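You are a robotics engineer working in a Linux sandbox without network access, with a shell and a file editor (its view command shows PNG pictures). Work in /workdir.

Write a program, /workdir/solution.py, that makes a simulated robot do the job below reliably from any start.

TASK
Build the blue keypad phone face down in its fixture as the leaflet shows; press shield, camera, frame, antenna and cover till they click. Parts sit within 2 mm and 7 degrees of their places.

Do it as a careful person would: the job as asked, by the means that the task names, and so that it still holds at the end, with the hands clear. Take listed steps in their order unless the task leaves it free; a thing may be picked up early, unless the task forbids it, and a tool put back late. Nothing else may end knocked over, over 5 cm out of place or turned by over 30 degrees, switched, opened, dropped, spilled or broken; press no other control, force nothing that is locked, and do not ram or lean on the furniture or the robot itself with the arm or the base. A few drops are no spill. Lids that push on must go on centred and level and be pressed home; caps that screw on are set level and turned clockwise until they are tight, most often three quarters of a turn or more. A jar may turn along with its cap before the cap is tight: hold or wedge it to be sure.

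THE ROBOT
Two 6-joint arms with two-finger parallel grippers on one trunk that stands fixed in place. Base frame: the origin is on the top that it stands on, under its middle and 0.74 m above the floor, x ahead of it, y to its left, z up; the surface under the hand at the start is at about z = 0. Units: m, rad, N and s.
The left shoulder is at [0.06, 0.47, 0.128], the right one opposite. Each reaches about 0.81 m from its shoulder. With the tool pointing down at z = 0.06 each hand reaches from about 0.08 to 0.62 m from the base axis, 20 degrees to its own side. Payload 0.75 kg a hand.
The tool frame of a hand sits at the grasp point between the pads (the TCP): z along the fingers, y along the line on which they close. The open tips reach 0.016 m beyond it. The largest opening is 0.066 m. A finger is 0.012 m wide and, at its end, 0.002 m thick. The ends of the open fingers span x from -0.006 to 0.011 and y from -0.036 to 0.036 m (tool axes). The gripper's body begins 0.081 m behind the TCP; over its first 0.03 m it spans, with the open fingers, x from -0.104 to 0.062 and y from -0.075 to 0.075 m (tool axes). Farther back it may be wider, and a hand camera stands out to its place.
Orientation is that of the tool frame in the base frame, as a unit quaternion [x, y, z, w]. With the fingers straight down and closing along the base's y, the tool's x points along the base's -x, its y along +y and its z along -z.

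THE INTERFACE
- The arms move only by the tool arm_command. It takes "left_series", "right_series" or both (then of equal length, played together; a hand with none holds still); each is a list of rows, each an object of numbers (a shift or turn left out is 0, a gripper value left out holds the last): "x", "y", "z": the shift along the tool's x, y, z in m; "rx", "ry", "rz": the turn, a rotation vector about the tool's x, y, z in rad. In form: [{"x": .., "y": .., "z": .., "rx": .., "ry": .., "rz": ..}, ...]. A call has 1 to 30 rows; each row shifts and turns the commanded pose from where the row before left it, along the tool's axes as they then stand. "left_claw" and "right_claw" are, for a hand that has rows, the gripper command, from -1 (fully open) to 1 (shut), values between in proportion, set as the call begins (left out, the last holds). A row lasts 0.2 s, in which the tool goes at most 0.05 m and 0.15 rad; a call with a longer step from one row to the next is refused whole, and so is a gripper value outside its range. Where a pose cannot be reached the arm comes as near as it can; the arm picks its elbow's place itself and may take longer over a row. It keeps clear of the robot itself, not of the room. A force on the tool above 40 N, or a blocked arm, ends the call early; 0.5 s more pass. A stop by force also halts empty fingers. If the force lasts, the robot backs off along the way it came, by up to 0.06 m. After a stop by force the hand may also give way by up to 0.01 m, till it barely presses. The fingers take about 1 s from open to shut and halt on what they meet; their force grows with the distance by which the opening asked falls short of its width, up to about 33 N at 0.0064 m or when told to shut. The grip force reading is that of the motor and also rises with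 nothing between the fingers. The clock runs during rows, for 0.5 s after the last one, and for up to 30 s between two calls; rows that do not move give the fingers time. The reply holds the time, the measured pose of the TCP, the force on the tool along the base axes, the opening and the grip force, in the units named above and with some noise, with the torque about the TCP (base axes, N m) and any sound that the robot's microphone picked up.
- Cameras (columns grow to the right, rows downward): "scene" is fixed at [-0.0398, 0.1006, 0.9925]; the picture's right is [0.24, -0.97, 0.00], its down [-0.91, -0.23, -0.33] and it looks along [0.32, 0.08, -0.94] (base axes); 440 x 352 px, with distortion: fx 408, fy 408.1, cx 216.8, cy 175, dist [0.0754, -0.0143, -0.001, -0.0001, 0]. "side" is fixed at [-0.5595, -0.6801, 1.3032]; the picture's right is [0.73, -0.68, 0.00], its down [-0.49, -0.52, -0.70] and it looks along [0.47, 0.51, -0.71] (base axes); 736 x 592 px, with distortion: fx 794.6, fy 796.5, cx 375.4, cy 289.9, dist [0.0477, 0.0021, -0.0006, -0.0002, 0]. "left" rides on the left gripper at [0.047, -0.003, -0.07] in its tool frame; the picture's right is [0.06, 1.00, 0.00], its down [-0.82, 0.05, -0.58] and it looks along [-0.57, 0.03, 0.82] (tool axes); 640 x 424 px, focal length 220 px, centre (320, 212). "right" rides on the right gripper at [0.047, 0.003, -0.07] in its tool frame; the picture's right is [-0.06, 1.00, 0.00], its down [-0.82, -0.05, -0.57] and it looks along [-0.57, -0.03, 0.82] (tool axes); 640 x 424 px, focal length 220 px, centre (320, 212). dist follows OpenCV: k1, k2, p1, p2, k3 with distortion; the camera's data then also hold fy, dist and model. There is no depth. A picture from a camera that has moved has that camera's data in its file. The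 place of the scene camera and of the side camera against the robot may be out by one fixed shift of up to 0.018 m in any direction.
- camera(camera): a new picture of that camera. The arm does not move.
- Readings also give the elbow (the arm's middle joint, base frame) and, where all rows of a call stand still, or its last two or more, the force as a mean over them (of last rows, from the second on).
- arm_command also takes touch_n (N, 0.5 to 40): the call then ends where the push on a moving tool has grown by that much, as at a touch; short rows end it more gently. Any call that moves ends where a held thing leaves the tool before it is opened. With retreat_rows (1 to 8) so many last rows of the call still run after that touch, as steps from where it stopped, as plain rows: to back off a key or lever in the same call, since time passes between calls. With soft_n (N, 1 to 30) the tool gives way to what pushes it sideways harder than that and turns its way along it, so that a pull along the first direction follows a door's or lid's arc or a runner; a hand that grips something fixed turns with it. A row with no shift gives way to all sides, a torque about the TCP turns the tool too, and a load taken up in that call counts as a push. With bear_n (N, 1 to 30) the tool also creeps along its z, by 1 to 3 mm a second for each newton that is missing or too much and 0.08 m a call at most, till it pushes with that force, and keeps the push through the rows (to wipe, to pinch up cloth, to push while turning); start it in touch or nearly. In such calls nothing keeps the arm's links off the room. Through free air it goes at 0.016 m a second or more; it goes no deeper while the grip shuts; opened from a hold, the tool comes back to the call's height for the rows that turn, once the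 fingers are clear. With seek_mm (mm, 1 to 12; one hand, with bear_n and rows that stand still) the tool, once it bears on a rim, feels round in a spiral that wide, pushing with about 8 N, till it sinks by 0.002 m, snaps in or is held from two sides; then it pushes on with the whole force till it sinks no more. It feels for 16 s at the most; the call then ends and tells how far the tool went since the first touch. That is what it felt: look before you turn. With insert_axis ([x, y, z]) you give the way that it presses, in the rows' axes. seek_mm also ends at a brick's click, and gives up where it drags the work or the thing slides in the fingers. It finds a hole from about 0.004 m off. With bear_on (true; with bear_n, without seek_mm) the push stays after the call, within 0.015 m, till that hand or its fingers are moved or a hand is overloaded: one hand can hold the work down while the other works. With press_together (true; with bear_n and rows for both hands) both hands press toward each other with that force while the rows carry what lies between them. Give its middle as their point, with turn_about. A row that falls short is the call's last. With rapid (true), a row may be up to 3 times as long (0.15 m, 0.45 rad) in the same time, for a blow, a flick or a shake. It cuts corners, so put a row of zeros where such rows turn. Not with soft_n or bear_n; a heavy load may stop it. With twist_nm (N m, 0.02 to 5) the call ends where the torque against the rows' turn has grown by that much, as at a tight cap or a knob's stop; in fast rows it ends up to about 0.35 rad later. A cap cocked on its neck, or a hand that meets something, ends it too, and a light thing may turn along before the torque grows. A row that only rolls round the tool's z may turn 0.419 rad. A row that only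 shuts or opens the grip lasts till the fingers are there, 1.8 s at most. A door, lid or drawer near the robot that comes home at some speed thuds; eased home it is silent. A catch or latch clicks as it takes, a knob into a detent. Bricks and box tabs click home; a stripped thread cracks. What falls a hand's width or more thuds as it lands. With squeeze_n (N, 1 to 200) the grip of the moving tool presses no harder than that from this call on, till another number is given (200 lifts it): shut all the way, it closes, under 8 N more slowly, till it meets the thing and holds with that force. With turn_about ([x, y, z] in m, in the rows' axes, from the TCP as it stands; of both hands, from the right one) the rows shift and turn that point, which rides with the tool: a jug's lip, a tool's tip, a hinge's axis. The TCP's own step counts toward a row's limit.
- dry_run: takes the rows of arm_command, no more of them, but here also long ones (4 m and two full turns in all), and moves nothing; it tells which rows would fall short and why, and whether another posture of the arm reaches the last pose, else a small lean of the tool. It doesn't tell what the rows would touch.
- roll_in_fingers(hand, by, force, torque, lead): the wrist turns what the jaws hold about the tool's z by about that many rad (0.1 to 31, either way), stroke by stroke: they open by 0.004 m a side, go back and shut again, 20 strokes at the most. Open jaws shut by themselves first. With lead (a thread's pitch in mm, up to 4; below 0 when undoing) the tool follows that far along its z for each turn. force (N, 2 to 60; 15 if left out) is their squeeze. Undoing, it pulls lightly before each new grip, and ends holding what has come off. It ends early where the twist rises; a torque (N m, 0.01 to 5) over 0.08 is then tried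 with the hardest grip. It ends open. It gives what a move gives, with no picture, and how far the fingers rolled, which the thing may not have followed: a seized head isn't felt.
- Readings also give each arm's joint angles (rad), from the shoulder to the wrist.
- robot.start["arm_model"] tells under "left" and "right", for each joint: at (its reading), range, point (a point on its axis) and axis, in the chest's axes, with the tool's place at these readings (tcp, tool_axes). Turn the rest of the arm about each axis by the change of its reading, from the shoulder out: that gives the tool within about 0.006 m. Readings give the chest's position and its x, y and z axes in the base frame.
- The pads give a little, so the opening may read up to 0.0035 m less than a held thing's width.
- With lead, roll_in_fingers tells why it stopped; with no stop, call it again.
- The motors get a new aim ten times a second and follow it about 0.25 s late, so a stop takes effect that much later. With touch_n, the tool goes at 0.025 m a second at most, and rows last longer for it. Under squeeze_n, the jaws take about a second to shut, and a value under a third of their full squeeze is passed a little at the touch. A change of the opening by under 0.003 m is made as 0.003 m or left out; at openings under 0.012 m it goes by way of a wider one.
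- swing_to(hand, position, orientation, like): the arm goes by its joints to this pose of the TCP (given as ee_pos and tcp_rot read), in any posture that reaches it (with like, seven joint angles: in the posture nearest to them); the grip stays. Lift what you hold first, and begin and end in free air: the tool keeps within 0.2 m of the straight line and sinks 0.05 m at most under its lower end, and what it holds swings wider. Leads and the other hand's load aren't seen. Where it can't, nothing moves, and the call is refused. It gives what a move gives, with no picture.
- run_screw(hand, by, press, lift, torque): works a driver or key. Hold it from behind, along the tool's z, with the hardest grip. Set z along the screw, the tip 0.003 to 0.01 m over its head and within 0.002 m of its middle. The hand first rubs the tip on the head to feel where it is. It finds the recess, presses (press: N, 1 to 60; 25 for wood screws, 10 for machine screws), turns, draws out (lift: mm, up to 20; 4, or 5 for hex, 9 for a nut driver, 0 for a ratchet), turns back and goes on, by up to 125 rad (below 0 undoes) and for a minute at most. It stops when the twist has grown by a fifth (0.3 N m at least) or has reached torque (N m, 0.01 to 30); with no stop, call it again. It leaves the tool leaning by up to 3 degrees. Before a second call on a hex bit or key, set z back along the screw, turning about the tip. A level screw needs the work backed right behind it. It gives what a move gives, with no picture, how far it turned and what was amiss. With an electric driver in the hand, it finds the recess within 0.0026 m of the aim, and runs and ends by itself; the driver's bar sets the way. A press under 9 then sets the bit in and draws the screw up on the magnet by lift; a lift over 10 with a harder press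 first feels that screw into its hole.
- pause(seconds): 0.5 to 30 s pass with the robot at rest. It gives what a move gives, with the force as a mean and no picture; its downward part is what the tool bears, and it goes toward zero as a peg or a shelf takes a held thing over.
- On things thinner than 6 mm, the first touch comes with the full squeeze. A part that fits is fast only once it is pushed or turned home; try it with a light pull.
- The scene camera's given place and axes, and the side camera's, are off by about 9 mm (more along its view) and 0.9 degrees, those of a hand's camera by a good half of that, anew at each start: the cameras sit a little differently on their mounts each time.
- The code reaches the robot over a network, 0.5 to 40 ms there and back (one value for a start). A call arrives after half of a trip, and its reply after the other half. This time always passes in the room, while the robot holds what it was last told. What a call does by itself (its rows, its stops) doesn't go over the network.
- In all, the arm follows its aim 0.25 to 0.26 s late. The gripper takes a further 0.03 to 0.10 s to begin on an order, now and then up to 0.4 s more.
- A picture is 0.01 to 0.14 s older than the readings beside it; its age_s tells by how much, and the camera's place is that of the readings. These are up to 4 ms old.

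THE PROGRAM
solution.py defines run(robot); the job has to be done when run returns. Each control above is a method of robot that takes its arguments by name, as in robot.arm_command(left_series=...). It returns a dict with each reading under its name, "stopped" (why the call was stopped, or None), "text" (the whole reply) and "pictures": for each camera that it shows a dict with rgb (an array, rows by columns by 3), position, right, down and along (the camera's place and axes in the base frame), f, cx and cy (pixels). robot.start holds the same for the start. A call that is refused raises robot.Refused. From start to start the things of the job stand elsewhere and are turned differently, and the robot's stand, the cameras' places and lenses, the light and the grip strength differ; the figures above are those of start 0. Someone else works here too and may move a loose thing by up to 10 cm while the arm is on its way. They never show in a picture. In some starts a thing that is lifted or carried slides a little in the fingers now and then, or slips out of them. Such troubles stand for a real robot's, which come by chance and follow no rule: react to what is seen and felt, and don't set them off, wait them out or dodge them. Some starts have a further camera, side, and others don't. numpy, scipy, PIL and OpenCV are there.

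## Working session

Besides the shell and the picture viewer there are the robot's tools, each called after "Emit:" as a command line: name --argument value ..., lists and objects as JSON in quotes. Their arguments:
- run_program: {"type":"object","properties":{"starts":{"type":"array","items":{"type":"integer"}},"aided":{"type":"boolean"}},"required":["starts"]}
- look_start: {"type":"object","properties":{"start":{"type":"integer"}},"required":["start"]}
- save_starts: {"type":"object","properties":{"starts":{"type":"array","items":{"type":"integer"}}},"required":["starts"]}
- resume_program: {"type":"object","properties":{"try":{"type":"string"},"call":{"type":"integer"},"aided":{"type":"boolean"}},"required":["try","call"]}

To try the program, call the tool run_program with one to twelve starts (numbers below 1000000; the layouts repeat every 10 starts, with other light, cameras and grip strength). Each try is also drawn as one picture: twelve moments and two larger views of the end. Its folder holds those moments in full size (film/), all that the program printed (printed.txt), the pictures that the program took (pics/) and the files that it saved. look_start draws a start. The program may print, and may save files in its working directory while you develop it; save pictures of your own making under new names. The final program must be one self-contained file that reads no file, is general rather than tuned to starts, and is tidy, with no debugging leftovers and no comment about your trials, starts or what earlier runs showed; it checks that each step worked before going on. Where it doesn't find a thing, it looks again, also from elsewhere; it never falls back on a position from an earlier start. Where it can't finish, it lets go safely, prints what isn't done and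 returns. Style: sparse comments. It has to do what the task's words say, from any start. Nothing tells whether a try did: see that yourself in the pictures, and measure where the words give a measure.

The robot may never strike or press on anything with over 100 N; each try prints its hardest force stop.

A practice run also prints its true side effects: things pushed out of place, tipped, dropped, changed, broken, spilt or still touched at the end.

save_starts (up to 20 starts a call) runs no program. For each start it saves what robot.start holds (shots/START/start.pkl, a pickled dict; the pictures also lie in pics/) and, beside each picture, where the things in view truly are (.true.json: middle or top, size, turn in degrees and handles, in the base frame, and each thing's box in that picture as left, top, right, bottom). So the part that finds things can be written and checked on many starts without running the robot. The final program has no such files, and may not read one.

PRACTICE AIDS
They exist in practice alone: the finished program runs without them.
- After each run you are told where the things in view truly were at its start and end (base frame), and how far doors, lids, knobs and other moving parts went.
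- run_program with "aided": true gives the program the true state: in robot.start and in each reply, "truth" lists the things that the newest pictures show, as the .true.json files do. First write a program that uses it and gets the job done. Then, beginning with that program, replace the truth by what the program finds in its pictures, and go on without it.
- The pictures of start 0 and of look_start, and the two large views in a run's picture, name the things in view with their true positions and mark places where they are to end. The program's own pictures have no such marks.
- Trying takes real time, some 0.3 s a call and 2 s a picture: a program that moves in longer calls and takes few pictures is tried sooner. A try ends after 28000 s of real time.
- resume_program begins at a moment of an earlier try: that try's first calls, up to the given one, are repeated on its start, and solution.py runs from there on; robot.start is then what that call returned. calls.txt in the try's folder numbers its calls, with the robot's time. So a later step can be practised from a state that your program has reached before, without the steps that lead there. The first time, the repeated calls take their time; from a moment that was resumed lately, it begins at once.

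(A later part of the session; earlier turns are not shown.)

```bash
cd /workdir; cat z_dev.py x1.py sm.py lg.sh ovs.py rp.py; cat src/a_geometry.py src/c_shapes.py
```

```text
# ======== dev only
import pickle, os, time
np.set_printoptions(precision=2, suppress=True, linewidth=200)
TN={'front shell':'front shell','display':'display module','key sheet':'key sheet','microphone':'microphone','earpiece':'earpiece','main board':'green main board','shield':'shield can','camera':'camera module','inner frame':'inner frame','torch':'torch lamp','motor':'vibration motor','ringer':'ringer speaker','battery':'white battery','antenna':'antenna block','back cover':'back cover'}
LOG=open('dev.txt','w') if not os.environ.get('NOLOG') else None
POSES=open('poses.pkl','wb')
def say(*a):
    print(*a,file=LOG,flush=True)
class Recorder:
    def __init__(s,robot,replay=()):
        s.robot=robot;s.Refused=robot.Refused;s.f=open('calls.pkl','wb');s.n=0;s.t=0;s.replay=iter(replay);s.truth={}
        first=next(s.replay,None);s.start=first if first else robot.start;pickle.dump(s.start,s.f)
    def __getattr__(s,name):
        def call(**k):
            old=next(s.replay,None)
            if old: assert old[0]==name,(s.n,old[0],name);r=old[2]
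            else: r=getattr(s.robot,name)(**k)
            s.n+=1;s.t=r.get('time',s.t);s.last=r
            small=dict(r)
            if 'pictures' in r: small['pictures']={c:dict(p,rgb=cv2.imencode('.png',p['rgb'])[1]) for c,p in r['pictures'].items()}
            pickle.dump((name,k,small),s.f);s.f.flush()
            for t in r.get('truth') or []: s.truth[t['name']]=t
            extra=[l for l in r['text'].splitlines() if not l.startswith(('left_','right_','time','chest','picture','left joints','right joints','stops so far'))] if name!='camera' else []
            if r.get('stopped') or extra: say('  !',s.n,r.get('stopped'),extra)
            return r
        return call
def recorded(path,upto):
    with open(path,'rb') as f:
        yield pickle.load(f)
        for i in range(upto):
            try: n,k,r=pickle.load(f)
            except EOFError: return
            if 'pictures' in r: r['pictures']={c:dict(p,rgb=cv2.imdecode(p['rgb'],1)) for c,p in r['pictures'].items()}
            yield n,k,r
def sketch(pic,bodies,s=2):
    im=cv2.resize(np.uint8(255*(pic.rgb/255)**.7),None,fx=s,fy=s,interpolation=cv2.INTER_CUBIC)
    big=Picture.__new__(Picture);big.__dict__=dict(pic.__dict__);big.f=pic.f*s;big.centre=(pic.centre+.5)*s-.5;big.size=pic.size*s
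    hid=pic.fingers(s)
    if bodies:
        col,own,c,_=render(big,bodies,1)
        e=(np.abs(col[1:,1:]-col[:-1,1:]).sum(2)+np.abs(col[1:,1:]-col[1:,:-1]).sum(2))>12
        v,u=np.nonzero(e);v=v+c[1];u=u+c[0];k=(hid[v,u]==0)&((u+v)%3==0);im[v[k],u[k]]=(255,0,255)
    v,u=np.nonzero(hid-cv2.erode(hid,np.ones((3,3),np.uint8)));k=(u+v)%5==0;im[v[k],u[k]]=(0,255,255)
    return im
def wrap(cls,name,after=None,before=None):
    old=getattr(cls,name)
    def new(self,*a,**k):
        if before: before(self,*a,**k)
        r=old(self,*a,**k)
        if after: after(self,r,*a,**k)
        return r
    setattr(cls,name,new)
def label(job,b): return b.kind.name[:6] if hasattr(b,'kind') else 'fixt' if b is job.fixture else 'stands'
def note(job,pic,final=True):
    R=job.left.robot;pic.arm.assume(pic.reading);bs=job.in_view(pic);os.makedirs('ov',exist_ok=True)
    cv2.imwrite('ov/%04d.jpg'%pic.n,sketch(pic,bs)[:,:,::-1],[cv2.IMWRITE_JPEG_QUALITY,85])
    pickle.dump((pic.n,pic.arm.name,pic.arm.camera.pose(),pic.arm.tool.pose(),pic.opening,{**{n:p.pose() for n,p in job.parts.items()},'fixture':job.fixture.pose(),**{n:p.pose() for n,p in job.boards.items()}},[b.kind.name if hasattr(b,'kind') else 'fixture' if b is job.fixture else 'small' for b in bs]),POSES);POSES.flush()
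    if not final: return
    say('  look',pic.n,pic.arm.name[0],' '.join('%s %.2f/%d'%(label(job,b),b.match,b.seen) for b in bs if b.seen>5))
    p=getattr(job,'now',None)
    if p is not None:
        t=R.truth.get(TN[p.kind.name]);P=p.pose()
        say('      tips->part',six(inv(pic.arm.tips())@P),'seat->part',six(inv(job.seat_of(p)[0].pose()@job.seat_of(p)[1])@P),'open %.1f'%pic.opening,'F',pic.arm.force,
            *(('true',np.r_[t['centre'][:2],t['foot_top_z'][0]]*1000-P[:3,3],t['yaw'],t['tilt']) if t else ()))
Job.quiet=0
def hush(name,after):
    old=getattr(Job,name)
    def new(job,*a,**k):
        job.quiet+=1
        try: r=old(job,*a,**k)
        finally: job.quiet-=1
        if not job.quiet: after(job,r,*a)
        return r
    setattr(Job,name,new)
def notes(job,r,pics,*a):
    for p in pics: note(job,p,p is pics[-1])
hush('update',lambda j,r,pic,*a:note(j,pic));hush('agree',notes);hush('follow',notes)
def truth_of(job,p):
    t=job.left.robot.truth.get(TN[p.kind.name]);return (np.round(np.r_[t['centre'][:2],t['foot_top_z'][0]]*1000),t['yaw'],t['tilt']) if t else None
hush('sightings',lambda j,r,p,pic,*a:(note(j,pic,False),say('  sightings',pic.n,' '.join('%.2f(%.0f %.0f %.0f %.0f)'%(s,*T[:3,3],heading(T)) for s,T,_ in sorted(r,key=lambda x:-x[0])[:4]),'true',truth_of(j,p))))
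hush('suppose',lambda *a:0)
wrap(Job,'confirm',lambda j,r,p,*a:say('# confirm',r,'%.2f'%p.match,np.round(p.pose()[:3,3],1),'%.0f lean %.0f'%(heading(p.pose()),lean(p.pose())),'true',*(truth_of(j,p) or ())))
wrap(Job,'seated',lambda j,r,p:r or say('# not seated'))
wrap(Mishap,'__init__',lambda m,r,*a:say('#',*a))
wrap(Arm,'picture',lambda a,r:setattr(r,'n',a.robot.n))
def after_settle(arm,r,goal,*a,**k): say('  settle',arm.robot.n,r,arm.robot.n-arm.n0,six(inv(goal)@arm.tips()),'F',arm.force,'sag',arm.sag*1000)
def after_go(arm,r,*goals,**k): say('  go',arm.robot.n,'t=%.0f'%arm.robot.t,r,goals[-1][:3,3],six(inv(goals[-1])@arm.tips()))
def after_cal(job,r,arm,*a,**k): say('calibrated',arm.name,arm.linkage.state*1000,six(inv(arm.mount)@arm.camera.state),six(arm.wrist.state),six(arm.base.state),'doubt',arm.camera.doubt(arm.tool),'fingers',arm.tool.match)
def after_disc(job,r,pic,body,*a): say('discover',job.left.robot.n,r,six(body.pose()));note(job,pic)
def step(name):
    def f(job,*a,**k):
        if name=='install': job.now=a[0]
        say(name.upper(),job.left.robot.n,'t=%.0f'%job.left.robot.t,[x.name for x in a if isinstance(x,Arm)]+[job.now.kind.name])
    return f
wrap(Job,'calibrate',after_cal);wrap(Job,'discover',after_disc)
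wrap(Arm,'push',lambda a,r,f:say('  push',a.robot.n,f,r,'F',a.force,'tips',a.tips()[:3,3]))
wrap(Arm,'settle',after_settle,lambda a,*x,**k:setattr(a,'n0',a.robot.n));wrap(Arm,'go',after_go)
def after_grip(a,r,o): say('  grip',a.robot.n,o,'->%.1f'%a.opening,a.robot.last[a.name+'_gripper_force'])
def before_grip(a,o):
    p=getattr(JOB[0],'now',None)
    if p is not None and o and p.parent is a.tool: say('  release',six(inv(JOB[0].seat_of(p)[0].pose()@JOB[0].seat_of(p)[1])@a.tips()@inv(inv(p.state)@TIP)),'F',a.force)
wrap(Arm,'grip',after_grip,before_grip)
JOB=[];wrap(Job,'__init__',lambda j,r,*a:JOB.insert(0,j))
for _n in('pick','place','seated','press','seek','nudge','install'):
    if hasattr(Job,_n): wrap(Job,_n,before=step(_n))
plain_run=run
def run(robot):
    plain_run(Recorder(robot));say('END',JOB[0].left.robot.n,'cpu %.0f'%time.process_time())
import sys,re,glob
def vec(s): return [float(x) for x in s.split()]
def vs(l): return [vec(x) for x in re.findall(r'\[([^\]]*)\]',l)]
f=lambda v,n=3:' '.join('%.1f'%x for x in v[:n]).replace('-0.0','0').replace('0.0','0')
want=sys.argv[2] if len(sys.argv)>2 else ''
for d in sorted(glob.glob(f'/workdir/runs/{sys.argv[1]}*')):
    print('==',d.split('/')[-1],open(d+'/printed.txt').read().strip().splitlines()[-1:][0][:100] if open(d+'/printed.txt').read().strip() else '');steps=[];parts=[]
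    for l in open(d+'/dev.txt'):
        w=l.split()
        if w and w[0].isupper() and w[0].isalpha(): steps.append([l,[]])
        elif steps: steps[-1][1].append(l)
    for head,ls in steps:
        w=head.split();names=re.findall(r"'([^']*)'",head)
        if w[0]=='END': print(head.strip());continue
        part=names[-1]
        if w[0]=='INSTALL': parts.append([part[:6]+' '+w[1]]);continue
        looks=[]
        for a,b in zip(ls,ls[1:]):
            if a.startswith('  look') and 'tips->part' in b:
                m=re.search(re.escape(part[:6].strip())+r' +([\d.]+)/',a);looks.append((m.group(1) if m else '  -',vs(b)))
        tries='+'.join(l.split()[3]+('' if 'True' in l else '!') for l in ls if l.startswith('  settle'))
        o='%s%s %s m%s'%(w[0][:4],'r' if names[0]=='right' else '',tries,','.join(m[2:] for m,_ in looks))
        if looks and w[0]=='PICK': o+=' g['+f(looks[-1][1][0][:3:2])+']'
        if looks and w[0]=='PLACE':
            g0,g1=prev,looks[-1][1][0]
            if max(abs(a-b) for a,b in zip(g0[:3],g1[:3]))>.7 or max(abs(a-b) for a,b in zip(g0[3:5],g1[3:5]))>2: o+=' SLID['+f(g1,5)+']'
            for l in ls:
                if l.startswith('  release') and names[0]=='left': o+=' r['+f(vs(l)[0])+'] F%.0f'%vs(l)[1][2]
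        if looks and w[0]=='SEATED': o+=' ['+f(looks[-1][1][1],6)+']'+(' T['+f(looks[-1][1][3])+']' if len(looks[-1][1])>3 else '')
        if w[0]=='PRESS': o+=' '+' '.join(b.split()[2]+'N' for a,b in zip(ls,ls[1:]) if 'snap' in a)
        if w[0]=='SEEK': o='SEEK@'+w[1]+' '+' '.join(l.split()[2] for l in ls if l.startswith('  sight') and len(l.split())>3)
        if looks: prev=looks[-1][1][0]
        o+=''.join(' !!'+l[4:60].strip() for l in ls if l.startswith('  ! ') and not re.search('snap|stops so far[^,]*, the hardest at \d+ N.\]|every row|fall short|left the tool',l))
        o+=''.join(' ##'+re.sub(' +',' ',l[2:130].strip()) for l in ls if l.startswith('# '))
        parts[-1].append(o)
    for p in parts:
        s=' | '.join(p)
        if re.search(want,s): print(s)
#!/bin/sh
# lg.sh run from-call to-call
awk -v a=$2 -v b=$3 '{ if ($2 ~ /^[0-9]+$/) n=$2; if (n>=a && n<=b) print }' /workdir/runs/$1/dev.txt | grep -v 'stops so far: [0-9]*, the hardest at [0-9]* N.\]$' | sed 's/  */ /g; s/\[ /[/g' | cut -c1-${4:-170}
import sys,cv2,glob,pickle,numpy as np
from mont import mont
# ovs.py name cols x0,y0,x1,y1 scale raw(0/1) run:call ...
name,cols,box,s,raw=sys.argv[1],int(sys.argv[2]),list(map(int,sys.argv[3].split(','))),float(sys.argv[4]),int(sys.argv[5])
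def shot(run,n):
    with open(f'/workdir/runs/{run}/calls.pkl','rb') as f:
        for i in range(n+1): c=pickle.load(f)
    p=list(c[2]['pictures'].values())[0];return cv2.imdecode(p['rgb'],1)
ims=[]
for a in sys.argv[6:]:
    run,n=a.split(':');n=int(n);x0,y0,x1,y1=box
    if raw: ims.append(cv2.resize(np.uint8(255*(shot(run,n)/255)**.7)[y0:y1,x0:x1],None,fx=s,fy=s,interpolation=cv2.INTER_CUBIC))
    if raw<2: ims.append(cv2.resize(cv2.imread(f'/workdir/runs/{run}/ov/{n:04d}.jpg')[2*y0:2*y1,2*x0:2*x1,::-1].copy(),None,fx=s/2,fy=s/2,interpolation=cv2.INTER_CUBIC))
mont(ims,cols,name)
"offline replay: from rp import *; job=replay(run)"
import glob,os,sys
os.makedirs('/tmp/rp',exist_ok=True);os.chdir('/tmp/rp');sys.path.insert(0,'/workdir')
exec(''.join(open(f).read() for f in sorted(glob.glob('/workdir/src/*.py')))+open('/workdir/z_dev.py').read())
from mont import mont
class End(BaseException): pass
class Dead:
    Refused=KeyError
    def __getattr__(s,n):
        def f(**k): raise End()
        return f
def calls(run,upto=10**6): return recorded(glob.glob(f'/workdir/runs/{run}/calls.pkl')[0],upto)
def replay(run,script,upto=10**6):
    job=Job(Recorder(Dead(),calls(run,upto)))
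    try: script(job)
    except End: pass
    return job
"""Builds the keypad phone in its fixture. Lengths are in mm; a part's x axis points to the phone's top."""
from dataclasses import dataclass

import cv2
import numpy as np
from numpy.linalg import inv, norm
from scipy.linalg import block_diag
from scipy.spatial.transform import Rotation


# ---------------------------------------------------------------- geometry

def twist(v):
    T = np.eye(4)
    T[:3, :3] = cv2.Rodrigues(np.array(v[3:], float))[0]
    T[:3, 3] = v[:3]
    return T


def untwist(T):
    return np.r_[T[:3, 3], Rotation.from_matrix(T[:3, :3]).as_rotvec()]


def frame(x=0.0, y=0.0, z=0.0, yaw=0.0):
    return twist((x, y, z, 0, 0, np.radians(yaw)))


def tilted(pitch, roll=0.0):
    return twist((0, 0, 0, 0, -np.radians(pitch), 0)) @ twist((0, 0, 0, np.radians(roll), 0, 0))


DOWN = np.diag([-1.0, 1, -1, 1])
DEGREES = np.r_[1, 1, 1, [np.pi / 180] * 3]


def six(T):
    return untwist(T) / DEGREES


def moved(T, points):
    return np.asarray(points, float) @ T[:3, :3].T + T[:3, 3]


def heading(T):
    return np.degrees(np.arctan2(T[1, 0], T[0, 0]))


def wrapped(angle, period=360):
    return (angle + period / 2) % period - period / 2


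def lean(T):
    return np.degrees(np.arccos(min(abs(T[2, 2]), 1)))


def adjoint(T):
    A = np.zeros((6, 6))
    A[:3, :3] = A[3:, 3:] = T[:3, :3]
    A[:3, 3:] = np.cross(T[:3, 3], T[:3, :3].T).T
    return A


def forward(side, q):
    """The tool's pose and the joints' screws; side is 1 for the left arm and -1 for the right."""
    roll, bend = np.array([0.0, 0, -side]), np.array([0.0, 1, 0])
    links = [(0, 0, roll), (0, 0, bend), (60, 300, bend), (0, 300, roll), (0, 0, bend), (0, 0, roll)]
    T, screws = frame(60, 470 * side, 128.2), []
    for (x, z, axis), angle in zip(links, q):
        T = T @ twist((x, 0, z, *(axis * angle)))
        axis = T[:3, :3] @ axis
        screws.append(np.r_[np.cross(T[:3, 3], axis), axis])
    return T @ frame(z=199.7), np.array(screws).T


def inverse(side, T):
    """Joint angles for a tool pose, or for the nearest one where it lies out of reach."""
    x, y, z = T[:3, 3] - 199.7 * T[:3, 2] - (60, 470 * side, 128.2)
    upper, kink = np.hypot(300, 60), np.arctan2(60, 300)
    elbow = np.arccos(np.clip((x * x + y * y + z * z - upper ** 2 - 300 ** 2) / (600 * upper), -1, 1))
    shoulder = np.arctan2(np.hypot(x, y), z) - np.arctan2(300 * np.sin(elbow), upper + 300 * np.cos(elbow))
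    waist = np.arctan2(y, x)
    M = (frame(yaw=np.degrees(waist)) @ twist((0, 0, 0, 0, shoulder + elbow, 0)))[:3, :3].T @ T[:3, :3]
    return np.array([-side * waist, shoulder - kink, elbow + kink, -side * np.arctan2(M[1, 2], M[0, 2]),
                     np.arccos(min(M[2, 2], 1)), -side * np.arctan2(M[2, 1], -M[2, 0])])


# ---------------------------------------------------------------- shapes

def rect(x, y, w, h, r=0.0):
    n = 1 if r == 0 else 3 if r < 1.6 else 7
    points = []
    for k, (sx, sy) in enumerate([(1, 1), (-1, 1), (-1, -1), (1, -1)]):
        for a in np.linspace(k * np.pi / 2, (k + 1) * np.pi / 2, n):
            points.append((x + sx * (w / 2 - r) + r * np.cos(a), y + sy * (h / 2 - r) + r * np.sin(a)))
    return np.array(points)


def disc(x, y, d):
    a = np.linspace(0, 2 * np.pi, 24 if d > 5 else 12, endpoint=False)
    return np.c_[x + d / 2 * np.cos(a), y + d / 2 * np.sin(a)]


def prism(outline, z0, z1, colour, holes=(), side=0.5, shiny=False):
    side = np.multiply(colour, side) if np.isscalar(side) else side
    return [([np.asarray(outline, float)] + [h[::-1] for h in holes], z0, z1, tuple(map(float, colour)),
             tuple(map(float, side)), shiny)]


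def paint(outline, z, colour, shiny=False):
    return prism(outline, z + 0.01, z + 0.01, colour, shiny=shiny)


class Shape:
    """Upright prisms, cut into layers that are painted from the lowest up."""

    def __init__(self, prisms, ground=None):
        self.ground, self.layers, corners, following, n = ground, [], [], [], 0
        for loops, z0, z1, top, side, shiny in prisms:
            ends = np.cumsum([0] + [len(l) for l in loops])
            xy = np.vstack(loops)
            step = np.concatenate([np.roll(np.arange(a, b), -1) for a, b in zip(ends, ends[1:])])
            cuts = np.linspace(z0, z1, 1 + max(1, int(np.ceil((z1 - z0) / 2.6))))
            for lo, hi in zip(cuts, cuts[1:]):
                corners.append(np.c_[xy, np.full(len(xy), lo), np.full(len(xy), hi)])
                following.append(step + n)
                self.layers.append((hi, n + ends, top if hi == z1 else None, side if hi > lo else None, shiny))
                n += len(xy)
        corners = np.vstack(corners)
        self.low, self.high, self.next = corners[:, :3], corners[:, [0, 1, 3]], np.concatenate(following)
        edge = self.low[self.next] - self.low
        self.outward = np.c_[edge[:, 1], -edge[:, 0], np.zeros(n)]
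        self.half, self.top = np.abs(self.low[:, :2]).max(0), self.high[:, 2].max()
        self.radius = norm(self.low[:, :2], axis=1).max()
```

```bash
cd /workdir; for s in 1 2 6 7; do python -W ignore sm.py 020_start$s; done
```

```text
== 020_start1 Not fitted: display, key sheet, microphone, earpiece, main board, shield, camera, inner frame, torch
END 143 cpu 52
front  35 | PICK 2+3 m59,56,54 g[1.1 -1.9] | PLAC 3 m48,49 r[-0.1 0.1 0.1] F6 | SEAT  m72 [-0.1 0.5 0.1 -0.3 0 0.1] T[-0.2 -4.2 -0.5]
displa 62 | PICK 1+1 m54,53,52 g[-0.2 -2.0] | PLAC 2 m70,67 r[1.5 0.2 1.2] F3 | SEAT  m79 [1.3 0 0.6 -0.2 -0.6 0] T[-0.9 -3.9 -0.8] ##not seated | PICK 1+4! m71,73 g[-0.2 -10.1] ##the fingers did not close on the display | SEEK@96 0.31(321 0.32(297 0.25(407 0.39(247 0.39(322 0.28(401 0.35(274 0.47(322 0.40(293 ##confirm False 0.14 [247.5 239.8 4.3] -89 lean 6 true [311. 137. 10.] -86.0 4 ##confirm False 0.31 [319.8 156.8 7.8] -175 lean 2 true [311. 137. 10.] -86.0 4 ##confirm False 0.21 [243.3 241.5 8.6] 1 lean 3 true [311. 137. 10.] -86.0 4 ##confirm False 0.41 [324.8 127.4 11.5] 94 lean 2 true [311. 137. 10.] -86.0 4 ##confirm False 0.37 [316.8 154.5 9.5] -179 lean 11 true [311. 137. 10.] -86.0 4 ##confirm False 0.30 [294.2 120.7 12.7] 93 lean 11 true [311. 137. 10.] -86.0 4
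== 020_start2 Not fitted: earpiece, main board, shield, camera, inner frame, torch, motor, ringer, battery, antenn
END 403 cpu 123
front  38 | PICK 2+1 m58,57,53 g[-0.2 -2.9] | PLAC 3 m54,51 r[-0.3 -0.1 0.1] F6 | SEAT  m72 [-0.3 -0.2 0.2 0 0 0] T[4.8 -5.5 0]
displa 63 | PICK 1+3 m56,55,56 g[0.6 -0.8] | PLAC 3 m71,72 r[0.1 -0.1 0.2] F3 | SEAT  m79 [-0.1 0 -0.1 -0.2 0.1 0] T[4.2 -4.7 0.4]
key sh 88 | PICKr 2+2 m77,76,73 g[-0.5 -2.8] | PLACr 2 m70,70 | PICK 2+2 m81,78,75 g[-1.6 -2.9] | PLAC 2+1+1+4 m80,83,82,71,82 r[-0.2 0.2 1.3] F7 | SEAT  m89 [-0.4 -0.1 0 -0.4 0.1 -0.2] T[4.7 -5.0 0.1]
microp 141 | PICKr 2+1 m57,47,51 g[0 -2.1] | PLACr 1 m37,28 SLID[1.9 0 -1.5 1.0 -0.2] | PICK 2+2 m77,77,74 g[-2.5 -2.2] | PLAC 4+1+2+1 m59,59,64,56,64 SLID[-2.3 -0.1 -0.9 0.1 -6.7] r[-0.5 1.8 4.1] F2 | SEAT  m67 [0.1 0 0 0 0 0] T[5.9 -5.4 0.6]
earpie 193 | PICK 2+2 m84,89,87 g[2.6 -2.4] | PLAC 7+1 m67,55,57 r[0.5 -0.8 2.0] F5 | SEAT  m65 [0.2 -1.5 1.0 -8.8 4.0 0.1] T[4.1 -5.6 -0.9] ##not seated | PICK 1+6! m67,53 g[2.3 -9.5] ##the fingers did not close on the earpiece | SEEK@238 0.08(284 0.34(279 0.39(306 0.41(281 0.28(211 0.35(366 ##confirm False 0.36 [306.8 23.6 10.4] -73 lean 6 true [309. 110. 10.] -86.0 9 ##confirm False 0.37 [279.2 200.3 9.5] 0 lean 7 true [309. 110. 10.] -86.0 9 ##confirm True 0.43 [284.3 -19.3 5.8] -109 lean 0 true [309. 110. 10.] -86.0 9 | PICK  m09 g[1.5 -28.4] ##the earpiece is not where it was | SEEK@266 0.40(256 0.54(248 0.40(220 ##confirm True 0.45 [ 249.7 -111.1 10.4] -76 lean 0 true [309. 110. 10.] -86.0 9 | PICKr 1 m39,18 g[0.6 -9.8] ##the earpiece is not where it was | SEEK@284 0.35(359 0.47(219 0.51(347 ##confirm True 0.67 [352.6 -69.9 2.8] -159 lean 7 true [309. 110. 10.] -86.0 9 | PICKr 2!+1! m52,- g[-3.7 -19.4] ##the fingers did not close on the earpiece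 | SEEK@305 0.51(362 0.34(302 0.45(373 ##confirm True 0.62 [361.8 -8.2 9.1] -77 lean 0 true [309. 110. 10.] -86.0 9 | PICK  m- g[1.7 -27.0] ##the earpiece is not where it was | SEEK@322 0.46(287 0.44(354 0.36(366 ##confirm True 0.49 [286.7 -22.6 5. ] -165 lean 0 true [309. 110. 10.] -86.0 9 | PICK  m- g[-4.2 -25.4] ##the earpiece is not where it was | SEEK@338 0.40(352 0.48(248 0.40(220 ##confirm True 0.44 [ 249. -111.6 8.6] -77 lean 0 true [309. 110. 10.] -86.0 9 | PICKr 1 m44,22 g[0.3 -9.9] ##the earpiece is not where it was | SEEK@355 true 0.46(223 0.37(277 ##confirm True 0.48 [222.5 -34.1 7.9] -78 lean 0 true [309. 110. 10.] -86.0 9 | PICK 2+2 m45,35 g[2.3 -9.1] ##the fingers did not close on the earpiece | SEEK@377 0.42(221 true 0.41(354 ##confirm False 0.34 [217. -32.3 12.2] -94 lean 4 true [309. 110. 10.] -86.0 9 ##confirm False 0.38 [227.3 -76.3 10.3] -78 lean 4 true [309. 110. 10.] -86.0 9 ##confirm True 0.60 [355.9 -63.1 7.9] -74 lean 0 true [309. 110. 10.] -86.0 9
== 020_start6 Not fitted: motor, ringer, battery, antenna, back cover.
END 570 cpu 109
front  38 | PICK 2+2 m63,63,55 g[-35.5 -2.0] | PLAC 2 m50,51 r[-0.1 -0.1 0.3] F4 | SEAT  m73 [-0.1 0.3 0.2 -0.1 -0.1 -0.2] T[2.6 -0.5 0.1]
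displa 65 | PICK 1+2 m51,57,57 g[-0.1 -0.6] | PLAC 3 m75,72 r[-0.3 -0.1 0.6] F2 | SEAT  m87 [-0.2 0.1 0 -0.2 0.1 0] T[2.3 0.3 0.5]
key sh 89 | PICK 1+5 m77,77,78 g[0.1 -3.1] | PLAC 2+1+2+2 m81,85,84,85,85 r[-0.3 0.1 2.0] F11 | SEAT  m93 [0.3 0.2 0.1 -0.3 0.1 -0.1] T[2.6 -0.4 0.2]
microp 122 | PICK 1+2 m83,75,74 g[-1.8 -2.4] | PLAC 4 m64,67 r[-0.1 0.6 1.3] F10 | SEAT  m59 [0 -0.2 0 0 0 0.1] T[3.1 -0.6 0.7]
earpie 147 | PICK 1+2 m82,74,82 g[1.9 -2.1] | PLAC 4+1+1 m76,46,50,52 r[0.3 -0.2 2.2] F4 | SEAT  m62 [0.4 -0.2 0 0 0 -0.1] T[1.4 -0.5 0.7]
main b 176 | PICK 2+1 m80,79,72 g[-8.3 1.3] | PLAC 3 m69,71 r[-0.3 0.3 2.3] F1 | SEAT  m73 [0.1 0.1 0.5 0.2 0.1 -0.2] T[2.5 -0.8 0.1]
shield 201 | PICK 1+1 m67,74,69 g[-0.4 -0.7] | PLAC 5 m71,71 r[-0.3 0.1 0.5] F2 | SEAT  m89 [-0.1 -0.4 0.2 0 0.1 0.5] T[2.9 -0.9 0.8] | PRES 1 m85 25N
camera 236 | PICKr 2+1 m52,49,44 g[0.3 -3.2] | PLACr 2 m38,35 | PICK 1+2 m48,47,46 g[1.1 -3.0] | PLAC 2 m67,50 r[-0.2 1.3 0.6] F2 | SEAT  m60 [-0.2 0.4 0 0 0 -0.1] T[2.9 -0.2 0.8] | PRES 1 m43 19N
inner  288 | PICK 2+2 m63,66,68 g[0.2 -2.3] | PLAC 2 m65,63 r[-0.3 -0.3 -0.8] F2 | SEAT  m80 [-0.2 0.1 -0.3 0 0.1 0] T[2.4 -1.1 -0.5] | PRES 1 m63 25N
torch 321 | PICKr 1+2 m84,80,75 g[0.3 -2.0] | PLACr 2 m76,78 | PICK 2+3 m81,83,68 g[0.6 -3.2] | PLAC 3 m72,74 r[0.1 0.2 0.2] F1 | SEAT  m84 [-0.1 0.2 0 0 0 0.3] T[2.2 -0.4 0.1]
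motor 367 | PICK  m41 g[1.1 -39.7] ##the motor is not where it was | SEEK@370 0.40(272 0.49(273 0.39(222 ##confirm False 0.39 [271.6 -57.2 9.2] -90 lean 1 true [271. -62. 13.] -111.0 0 ##confirm True 0.43 [236. 14.5 8.4] -89 lean 0 true [271. -62. 13.] -111.0 0 | PICK 1+2 m36,35,25 g[0.1 -2.5] | PLAC 2!+1!+1!+1! m29,33,28,23,28 SLID[-2.0 0 -2.7 0.4 -2.5] r[0.3 3.4 8.8] F17 | SEAT  m30 [-0.1 0.1 0 0 0 0] T[17.6 -87.2 11.3] ##the motor is not in its seat | SEEK@419 0.53(310 0.38(339 0.65(339 ##confirm True 0.76 [337.6 53.9 31.4] -89 lean 8 true [339. 55. 31.] -126.0 10 | PICK 1+1 m50,55,66 g[0.5 -2.0] | PLAC 1!+1!+1!+1! m72,67,62,61,61 SLID[0.8 0 -1.7 -0.3 2.6] r[1.7 3.3 16.1] F23 | SEAT  m28 [0 0.2 0 0 0 0] T[3.0 -3.5 23.5] ##the motor is not in its seat | SEEK@456 0.59(313 0.55(341 0.52(341 ##confirm False 0.32 [313. 3.2 9. ] -90 lean 5 true [325. 137. 43.] -125.0 10 ##confirm True 0.46 [339.6 55.4 26.5] -90 lean 8 true [325. 137. 43.] -125.0 10 | PICK 1+2 m53,39,23 g[-0.1 -2.4] | PLAC  m ##the motor slipped out of the fingers | SEEK@481 0.54(316 0.54(314 0.60(317 ##confirm True 0.45 [315.8 -50.6 10.2] -90 lean 0 true [ 181. -406. 0.] -45.0 0 | PICKr 2+1 m41,34,27 g[-1.0 -2.7] | PLACr  m ##the motor slipped out of the fingers | SEEK@504 0.39(311 0.35(359 0.39(222 0.44(223 0.34(409 0.49(324 0.42(312 0.46(371 0.45(284 ##confirm False 0.26 [311.1 51.9 11.3] -90 lean 4 true [ 181. -406. 0.] -45.0 0 ##confirm False 0.40 [219. -0.3 4.6] -89 lean 16 true [ 181. -406. 0.] -45.0 0 ##confirm False 0.42 [286.8 -5.1 11. ] -90 lean 2 true [ 181. -406. 0.] -45.0 0 ##confirm False 0.33 [322.4 44.1 13.9] -90 lean 3 true [ 181. -406. 0.] -45.0 0 ##confirm False 0.28 [261.9 81.4 25.5] -89 lean 12 true [ 181. -406. 0.] -45.0 0 ##confirm False 0.38 [286.8 -2.3 14.5] -90 lean 6 true [ 181. -406.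 0.] -45.0 0 ##confirm False 0.36 [374.5 -86.3 7.1] -90 lean 6 true [ 181. -406. 0.] -45.0 0 ##confirm False 0.38 [285.9 -2.5 14.3] -90 lean 6 true [ 181. -406. 0.] -45.0 0 ##confirm False 0.36 [235.3 44.6 4.4] -90 lean 5 true [ 181. -406. 0.] -45.0 0
== 020_start7 Not fitted: camera, inner frame, torch, motor, ringer, battery, antenna, back cover.
END 447 cpu 119
front  38 | PICK 2+2 m57,57,56 g[-34.8 -1.8] | PLAC 4 m48,51 r[0.3 0.1 2.4] F9 | SEAT  m70 [0 0.3 0.2 -0.1 0 0] T[11.1 3.9 0.5]
displa 67 | PICK 1+2 m55,56,57 g[0.4 -1.5] | PLAC 2 m71,71 r[-0.1 -1.0 0.4] F3 | SEAT  m86 [-0.1 -0.4 -0.1 -0.2 0.1 0] T[10.8 3.7 0.9]
key sh 90 | PICKr 2+2 m78,77,80 g[-0.2 -1.9] | PLACr 1 m80,80 | PICK 1+2 m78,71,77 g[1.4 -2.5] | PLAC 3+3 m84,79,79 r[0.3 0.2 1.8] F6 | SEAT  m91 [0.1 0.2 0.1 -0.3 0.1 -0.3] T[11.0 4.2 0.6]
microp 137 | PICKr 1+2 m60,56,56 g[0.3 -2.0] | PLACr 1 m52,37 | PICK 1+1 m67,73,75 g[-2.5 -1.6] | PLAC 5 m64,54 r[-0.4 -0.3 2.2] F9 | SEAT  m69 [-0.2 0.2 0 0 0 0.1] T[10.7 4.0 1.1]
earpie 181 | PICK 1+2 m88,90,83 g[2.8 -3.7] | PLAC 3 m70,42 r[-0.2 -0.2 1.8] F4 | SEAT  m68 [0 0.4 0 0 0 0] T[12.2 4.9 0.9]
main b 205 | PICK 2+1 m73,70,76 g[-8.9 1.1] | PLAC 5 m68,68 r[-0.7 -0.2 3.0] F1 | SEAT  m75 [-0.1 -0.1 0.4 0.1 0.1 0] T[11.2 3.9 0.5]
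shield 232 | PICKr 1+2 m70,70,76 g[0.4 -1.2] | PLACr 1 m65,59 | PICK 1+2 m62,63,64 g[0.3 -0.6] | PLAC 3 m70,71 r[-0.5 -0.9 -0.1] F2 | SEAT  m88 [-0.2 -0.5 0.1 0 0.1 -0.2] T[10.8 4.5 1.2] | PRES 2 m79 13N
camera 284 | PICKr 1+4 m52,53,55 g[0.1 -3.3] | PLACr 1 m42,35 | PICK 2+2 m61,61,68 g[1.1 -4.7] | PLAC 2 m57,31 r[-1.3 1.1 0.6] F1 | SEAT  m61 [-2.8 0.8 0.7 0.6 6.6 -4.4] T[10.8 3.8 -0.5] ##not seated | PICK  m39 g[4.8 -34.0] ##the camera is not where it was | SEEK@332 0.66(296 0.47(295 0.45(292 0.41(350 ##confirm False 0.26 [296.8 -23.1 19.2] -110 lean 13 true [310. 124. 16.] -96.0 8 ##confirm False 0.35 [277.5 154.4 11.7] -89 lean 5 true [310. 124. 16.] -96.0 8 ##confirm True 0.56 [298. 121.4 16.8] -99 lean 8 true [310. 124. 16.] -96.0 8 | SEAT  m53 [-2.5 0.8 0.7 -0.3 5.0 -3.8] T[11.7 2.8 -1.0] ##not seated | PICK  m25 g[2.5 -33.4] ##the camera is not where it was | SEEK@363 0.49(295 0.54(295 0.54(351 ##confirm False 0.35 [350.8 -45.4 9.4] -91 lean 7 true [310. 124. 16.] -96.0 8 ##confirm True 0.53 [297.3 121.4 16.1] -86 lean 0 true [310. 124. 16.] -96.0 8 | SEAT  m57 [-2.6 0.9 0.5 1.1 5.6 -4.4] T[12.1 1.6 -0.6] ##not seated | PICK  m26 g[4.0 -32.3] ##the camera is not where it was | SEEK@387 0.54(295 0.48(295 0.50(351 0.52(248 0.36(290 0.27(348 0.60(299 ##confirm False 0.26 [295.6 -22.7 19. ] -51 lean 6 true [310. 124. 16.] -96.0 8 ##confirm False 0.24 [296.2 -22. 18.7] -140 lean 9 true [310. 124. 16.] -96.0 8 ##confirm False 0.26 [295.7 -21.3 19.2] -114 lean 10 true [310. 124. 16.] -96.0 8 ##confirm False 0.36 [248.2 129.5 25. ] -91 lean 4 true [310. 124. 16.] -96.0 8 ##confirm False 0.33 [248.9 137.7 30.2] -90 lean 3 true [310. 124. 16.] -96.0 8 ##confirm False 0.35 [247.9 187.9 20.1] -91 lean 3 true [310. 124. 16.] -96.0 8 ##confirm False 0.25 [298.9 -21.2 19.3] -126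 lean 13 true [310. 124. 16.] -96.0 8 ##confirm False 0.23 [298.4 -18.7 23.2] -44 lean 4 true [310. 124. 16.] -96.0 8 ##confirm False 0.21 [296.4 -19.4 19.5] -95 lean 9 true [310. 124. 16.] -96.0 8
```

```bash
cd /workdir; ./lg.sh 020_start1 62 100 200; ls runs/020_start1; ls runs/020_start1/ov | tr '\n' ' '
```

```text
 look 62 l fixt 0.70/261 stands 0.59/100 front 0.72/1195 key sh 0.88/94 earpie 0.90/20 ringer 0.78/33 batter 0.78/59 antenn 0.87/54
 tips->part [-10.77 -2.78 -83.52 -18.3 -2.74 -18.31] seat->part [-0.13 0.46 0.14 -0.26 0.01 0.11] open 58.3 F [2. -4.3 0. ] true [-0.19 -4.15 -0.54] -90.0 0
INSTALL 62 t=95 ['display']
PICK 62 t=95 ['left', 'display']
 grip 63 46.0 ->45.7 0.0
 go 64 t=99 True [229.41 -71.74 40.98] [-3.88 0.99 -6.61 0.67 0.92 -0.07]
 look 65 l stands 0.44/65 displa 0.54/248 key sh 0.93/231 earpie 0.95/50 shield 0.63/37 camera 0.76/21 ringer 0.82/107
 tips->part [4.32 -1.6 -21.01 -0.72 -0.83 -0.46] seat->part [214.74 -84.93 3.44 0.19 -0.04 32.38] open 45.7 F [-3.3 8.3 -1.2] true [-3.5 -3.1 -0.98] -57.0 0
 settle 66 True 1 [0.57 -1.43 0.85 -0.04 -0.09 -0.2 ] F [3. -10.6 -0.3] sag [-1.29 -9. -3.49 10.43 -4.32 -1.86]
 look 67 l stands 0.56/71 displa 0.53/284 key sh 0.89/240 earpie 0.97/51 shield 0.79/25 camera 0.66/23 ringer 0.82/82
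 tips->part [-0.33 1.81 -10.79 -0.03 0.16 0.25] seat->part [214.74 -84.9 3.45 0.19 -0.04 32.46] open 45.7 F [3. -10.6 -0.3] true [-3.53 -3.09 -1. ] -57.0 0
 settle 68 True 1 [-0.04 -0.84 0.54 0.13 0.04 -0.22] F [2.8 -9. -0.3] sag [-1.29 -9. -3.49 10.43 -4.32 -1.86]
 grip 69 0 ->35.4 12.0
 go 70 t=106 True [229.75 -72.63 36.29] [1.46 -0.96 0.7 -0.24 0. -0.04]
 look 71 l stands 0.37/81 displa 0.52/279 key sh 0.89/240 earpie 0.95/51 camera 0.81/10 ringer 0.85/112
 tips->part [-0.21 0.02 -1.99 -0.05 0.27 0.07] seat->part [216.84 -85.16 24.29 -0.09 -0.15 32.2 ] open 35.4 F [0.8 -2.3 -2.4] true [-3.43 -2.98 -0.84] -57.0 0
PLACE 71 t=106 ['left', 'display']
 go 72 t=108 True [310.81 144.01 25.58] [1.11 0.03 1.71 -0.12 -0.24 0.17]
 look 73 l fixt 0.78/233 stands 0.74/101 front 0.63/465 displa 0.70/292 key sh 0.93/101 microp 0.75/15 earpie 0.83/21 shield 0.57/42 motor 0.79/14 ringer 0.83/42
 tips->part [-0.38 0. -1.76 -0.02 0.58 0.23] seat->part [0.54 -0.03 15.59 -0.19 0.14 0.42] open 35.4 F [0.4 -0.5 1.8] true [0.15 -3.67 -0.61] -89.0 1
 settle 75 True 2 [0.01 -0.24 1.09 -0.02 0.23 0.11] F [1.9 -4.3 -1.9] sag [1.85 -8.73 0.95 4.28 -5.54 1.8 ]
 look 76 l fixt 0.75/252 stands 0.72/112 front 0.64/489 displa 0.67/295 key sh 0.94/105 microp 0.76/15 earpie 0.74/17 shield 0.66/48 motor 0.71/16 ringer 0.83/41
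 tips->part [-0.47 -0. -1.62 -0.11 0.83 0.32] seat->part [0.05 -0.4 4.6 -0.09 0.53 0.19] open 35.4 F [1.9 -4.3 -1.9] true [-0.44 -4.1 -0.64] -90.0 0
 go 77 t=114 True [310.82 143.72 11.06] [1.53 0.18 1.8 0.25 -0.27 0.14]
 release [1.51 0.18 1.22 0.24 -0.27 0.14] F [0.4 -2.1 2.9]
 grip 78 38.6 ->40.3 0.1
 go 79 t=116 True [310.46 143.36 32.81] [0.65 0.27 -0.37 0.01 -0.17 0.01]
SEATED 79 t=116 ['display']
 go 80 t=118 True [329.9 133.46 57.92] [1. -0.28 0.44 0.21 -0.19 -0.16]
 grip 81 66 ->66.0 0.1
 go 83 t=122 True [303.11 123.71 57.92] [-0.43 0.88 -0.05 0.17 -0.12 -0.33]
 look 84 l fixt 0.61/290 stands 0.77/107 front 0.68/470 displa 0.79/516 key sh 0.92/132 microp 0.78/18 earpie 0.85/23 shield 0.57/55 motor 0.64/15 ringer 0.76/45 batter 0.73/72 antenn 0.85/69
 tips->part [-15.51 -2.49 -49.02 -18.71 -3.67 -18.48] seat->part [1.29 -0.03 0.61 -0.18 -0.55 -0.01] open 66.0 F [3.4 -4.8 -0.8] true [-0.93 -3.9 -0.81] -90.0 4
# not seated
PICK 84 t=122 ['left', 'display']
 grip 85 46.0 ->46.2 0.1
 go 86 t=126 True [310.93 142.9 37.83] [0.36 -3.31 -0.11 -0.01 0.05 -0.06]
 look 87 l fixt 0.67/279 stands 0.73/137 front 0.60/483 displa 0.71/241 key sh 0.94/106 earpie 0.71/15 shield 0.53/43 motor 0.72/16 ringer 0.84/37 antenn 0.92/13
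 tips->part [0.18 2.88 -27.12 -0.49 -1.2 0.21] seat->part [1.67 -0.06 0.7 -0.19 -0.76 0.18] open 46.2 F [0. -1.9 1.4] true [-0.82 -3.56 -0.92] -90.0 4
 settle 88 True 1 [0.48 0.94 0.25 -0.14 -0.07 0.28] F [3. -4.9 -1.1] sag [-1.9 -4.4 -4.56 6.1 -1.15 1.54]
 look 89 l fixt 0.75/284 stands 0.77/133 front 0.62/525 displa 0.73/273 key sh 0.95/103 microp 0.77/15 earpie 0.73/18 shield 0.56/47 motor 0.84/16 ringer 0.85/42 batter 0.85/11 antenn 0.93/23
 tips->part [-0.18 -1.04 -10.11 -0.48 -1.39 -0.33] seat->part [1.76 -0.05 0.78 -0.19 -1.07 0.12] open 46.2 F [3. -4.9 -1.1] true [-0.79 -3.49 -1.01] -90.0 4
 settle 93 False 4 [0.28 2.41 4.17 0.46 -0.28 0.35] F [-0.1 0.2 11. ] sag [2.26 6.84 5.11 7.66 -9.07 -1.88]
 go 94 t=135 True [313.2 142.26 16.07] [0.37 2.19 0.52 0.48 -0.19 0.07]
 grip 95 0 ->0.0 0.7
 grip 96 40.0 ->39.9 0.0
# the fingers did not close on the display
SEEK 96 t=139 ['display']
 go 97 t=140 True [314.25 133.01 84.88] [0.28 -1.4 -7.67 -0.45 0.52 -0.36]
 grip 98 66 ->66.0 0.0
 sightings 99 0.31(321 150 7 91) 0.31(321 150 7 91) 0.20(296 122 7 7) 0.15(318 185 7 1) true (array([311., 137., 10.]), -86.0, 4)
 go 100 t=145 True [279.97 227.17 84.88] [1.28 0.45 -3.26 -0. 0.05 0.14]
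calls.pkl
calls.txt
dev.txt
film
film.png
ov
pics
poses.pkl
printed.txt
solution.py
0003.jpg 0006.jpg 0009.jpg 0012.jpg 0015.jpg 0018.jpg 0020.jpg 0023.jpg 0026.jpg 0029.jpg 0032.jpg 0035.jpg 0040.jpg 0043.jpg 0049.jpg 0051.jpg 0055.jpg 0060.jpg 0062.jpg 0065.jpg 0067.jpg 0071.jpg 0073.jpg 0076.jpg 0082.jpg 0084.jpg 0087.jpg 0089.jpg 0099.jpg 0101.jpg 0103.jpg 0105.jpg 0107.jpg 0109.jpg 0111.jpg 0113.jpg 0115.jpg 0117.jpg 0119.jpg 0121.jpg 0123.jpg 0125.jpg 0127.jpg 0129.jpg 0131.jpg 0133.jpg 0135.jpg 0137.jpg 0139.jpg 
```

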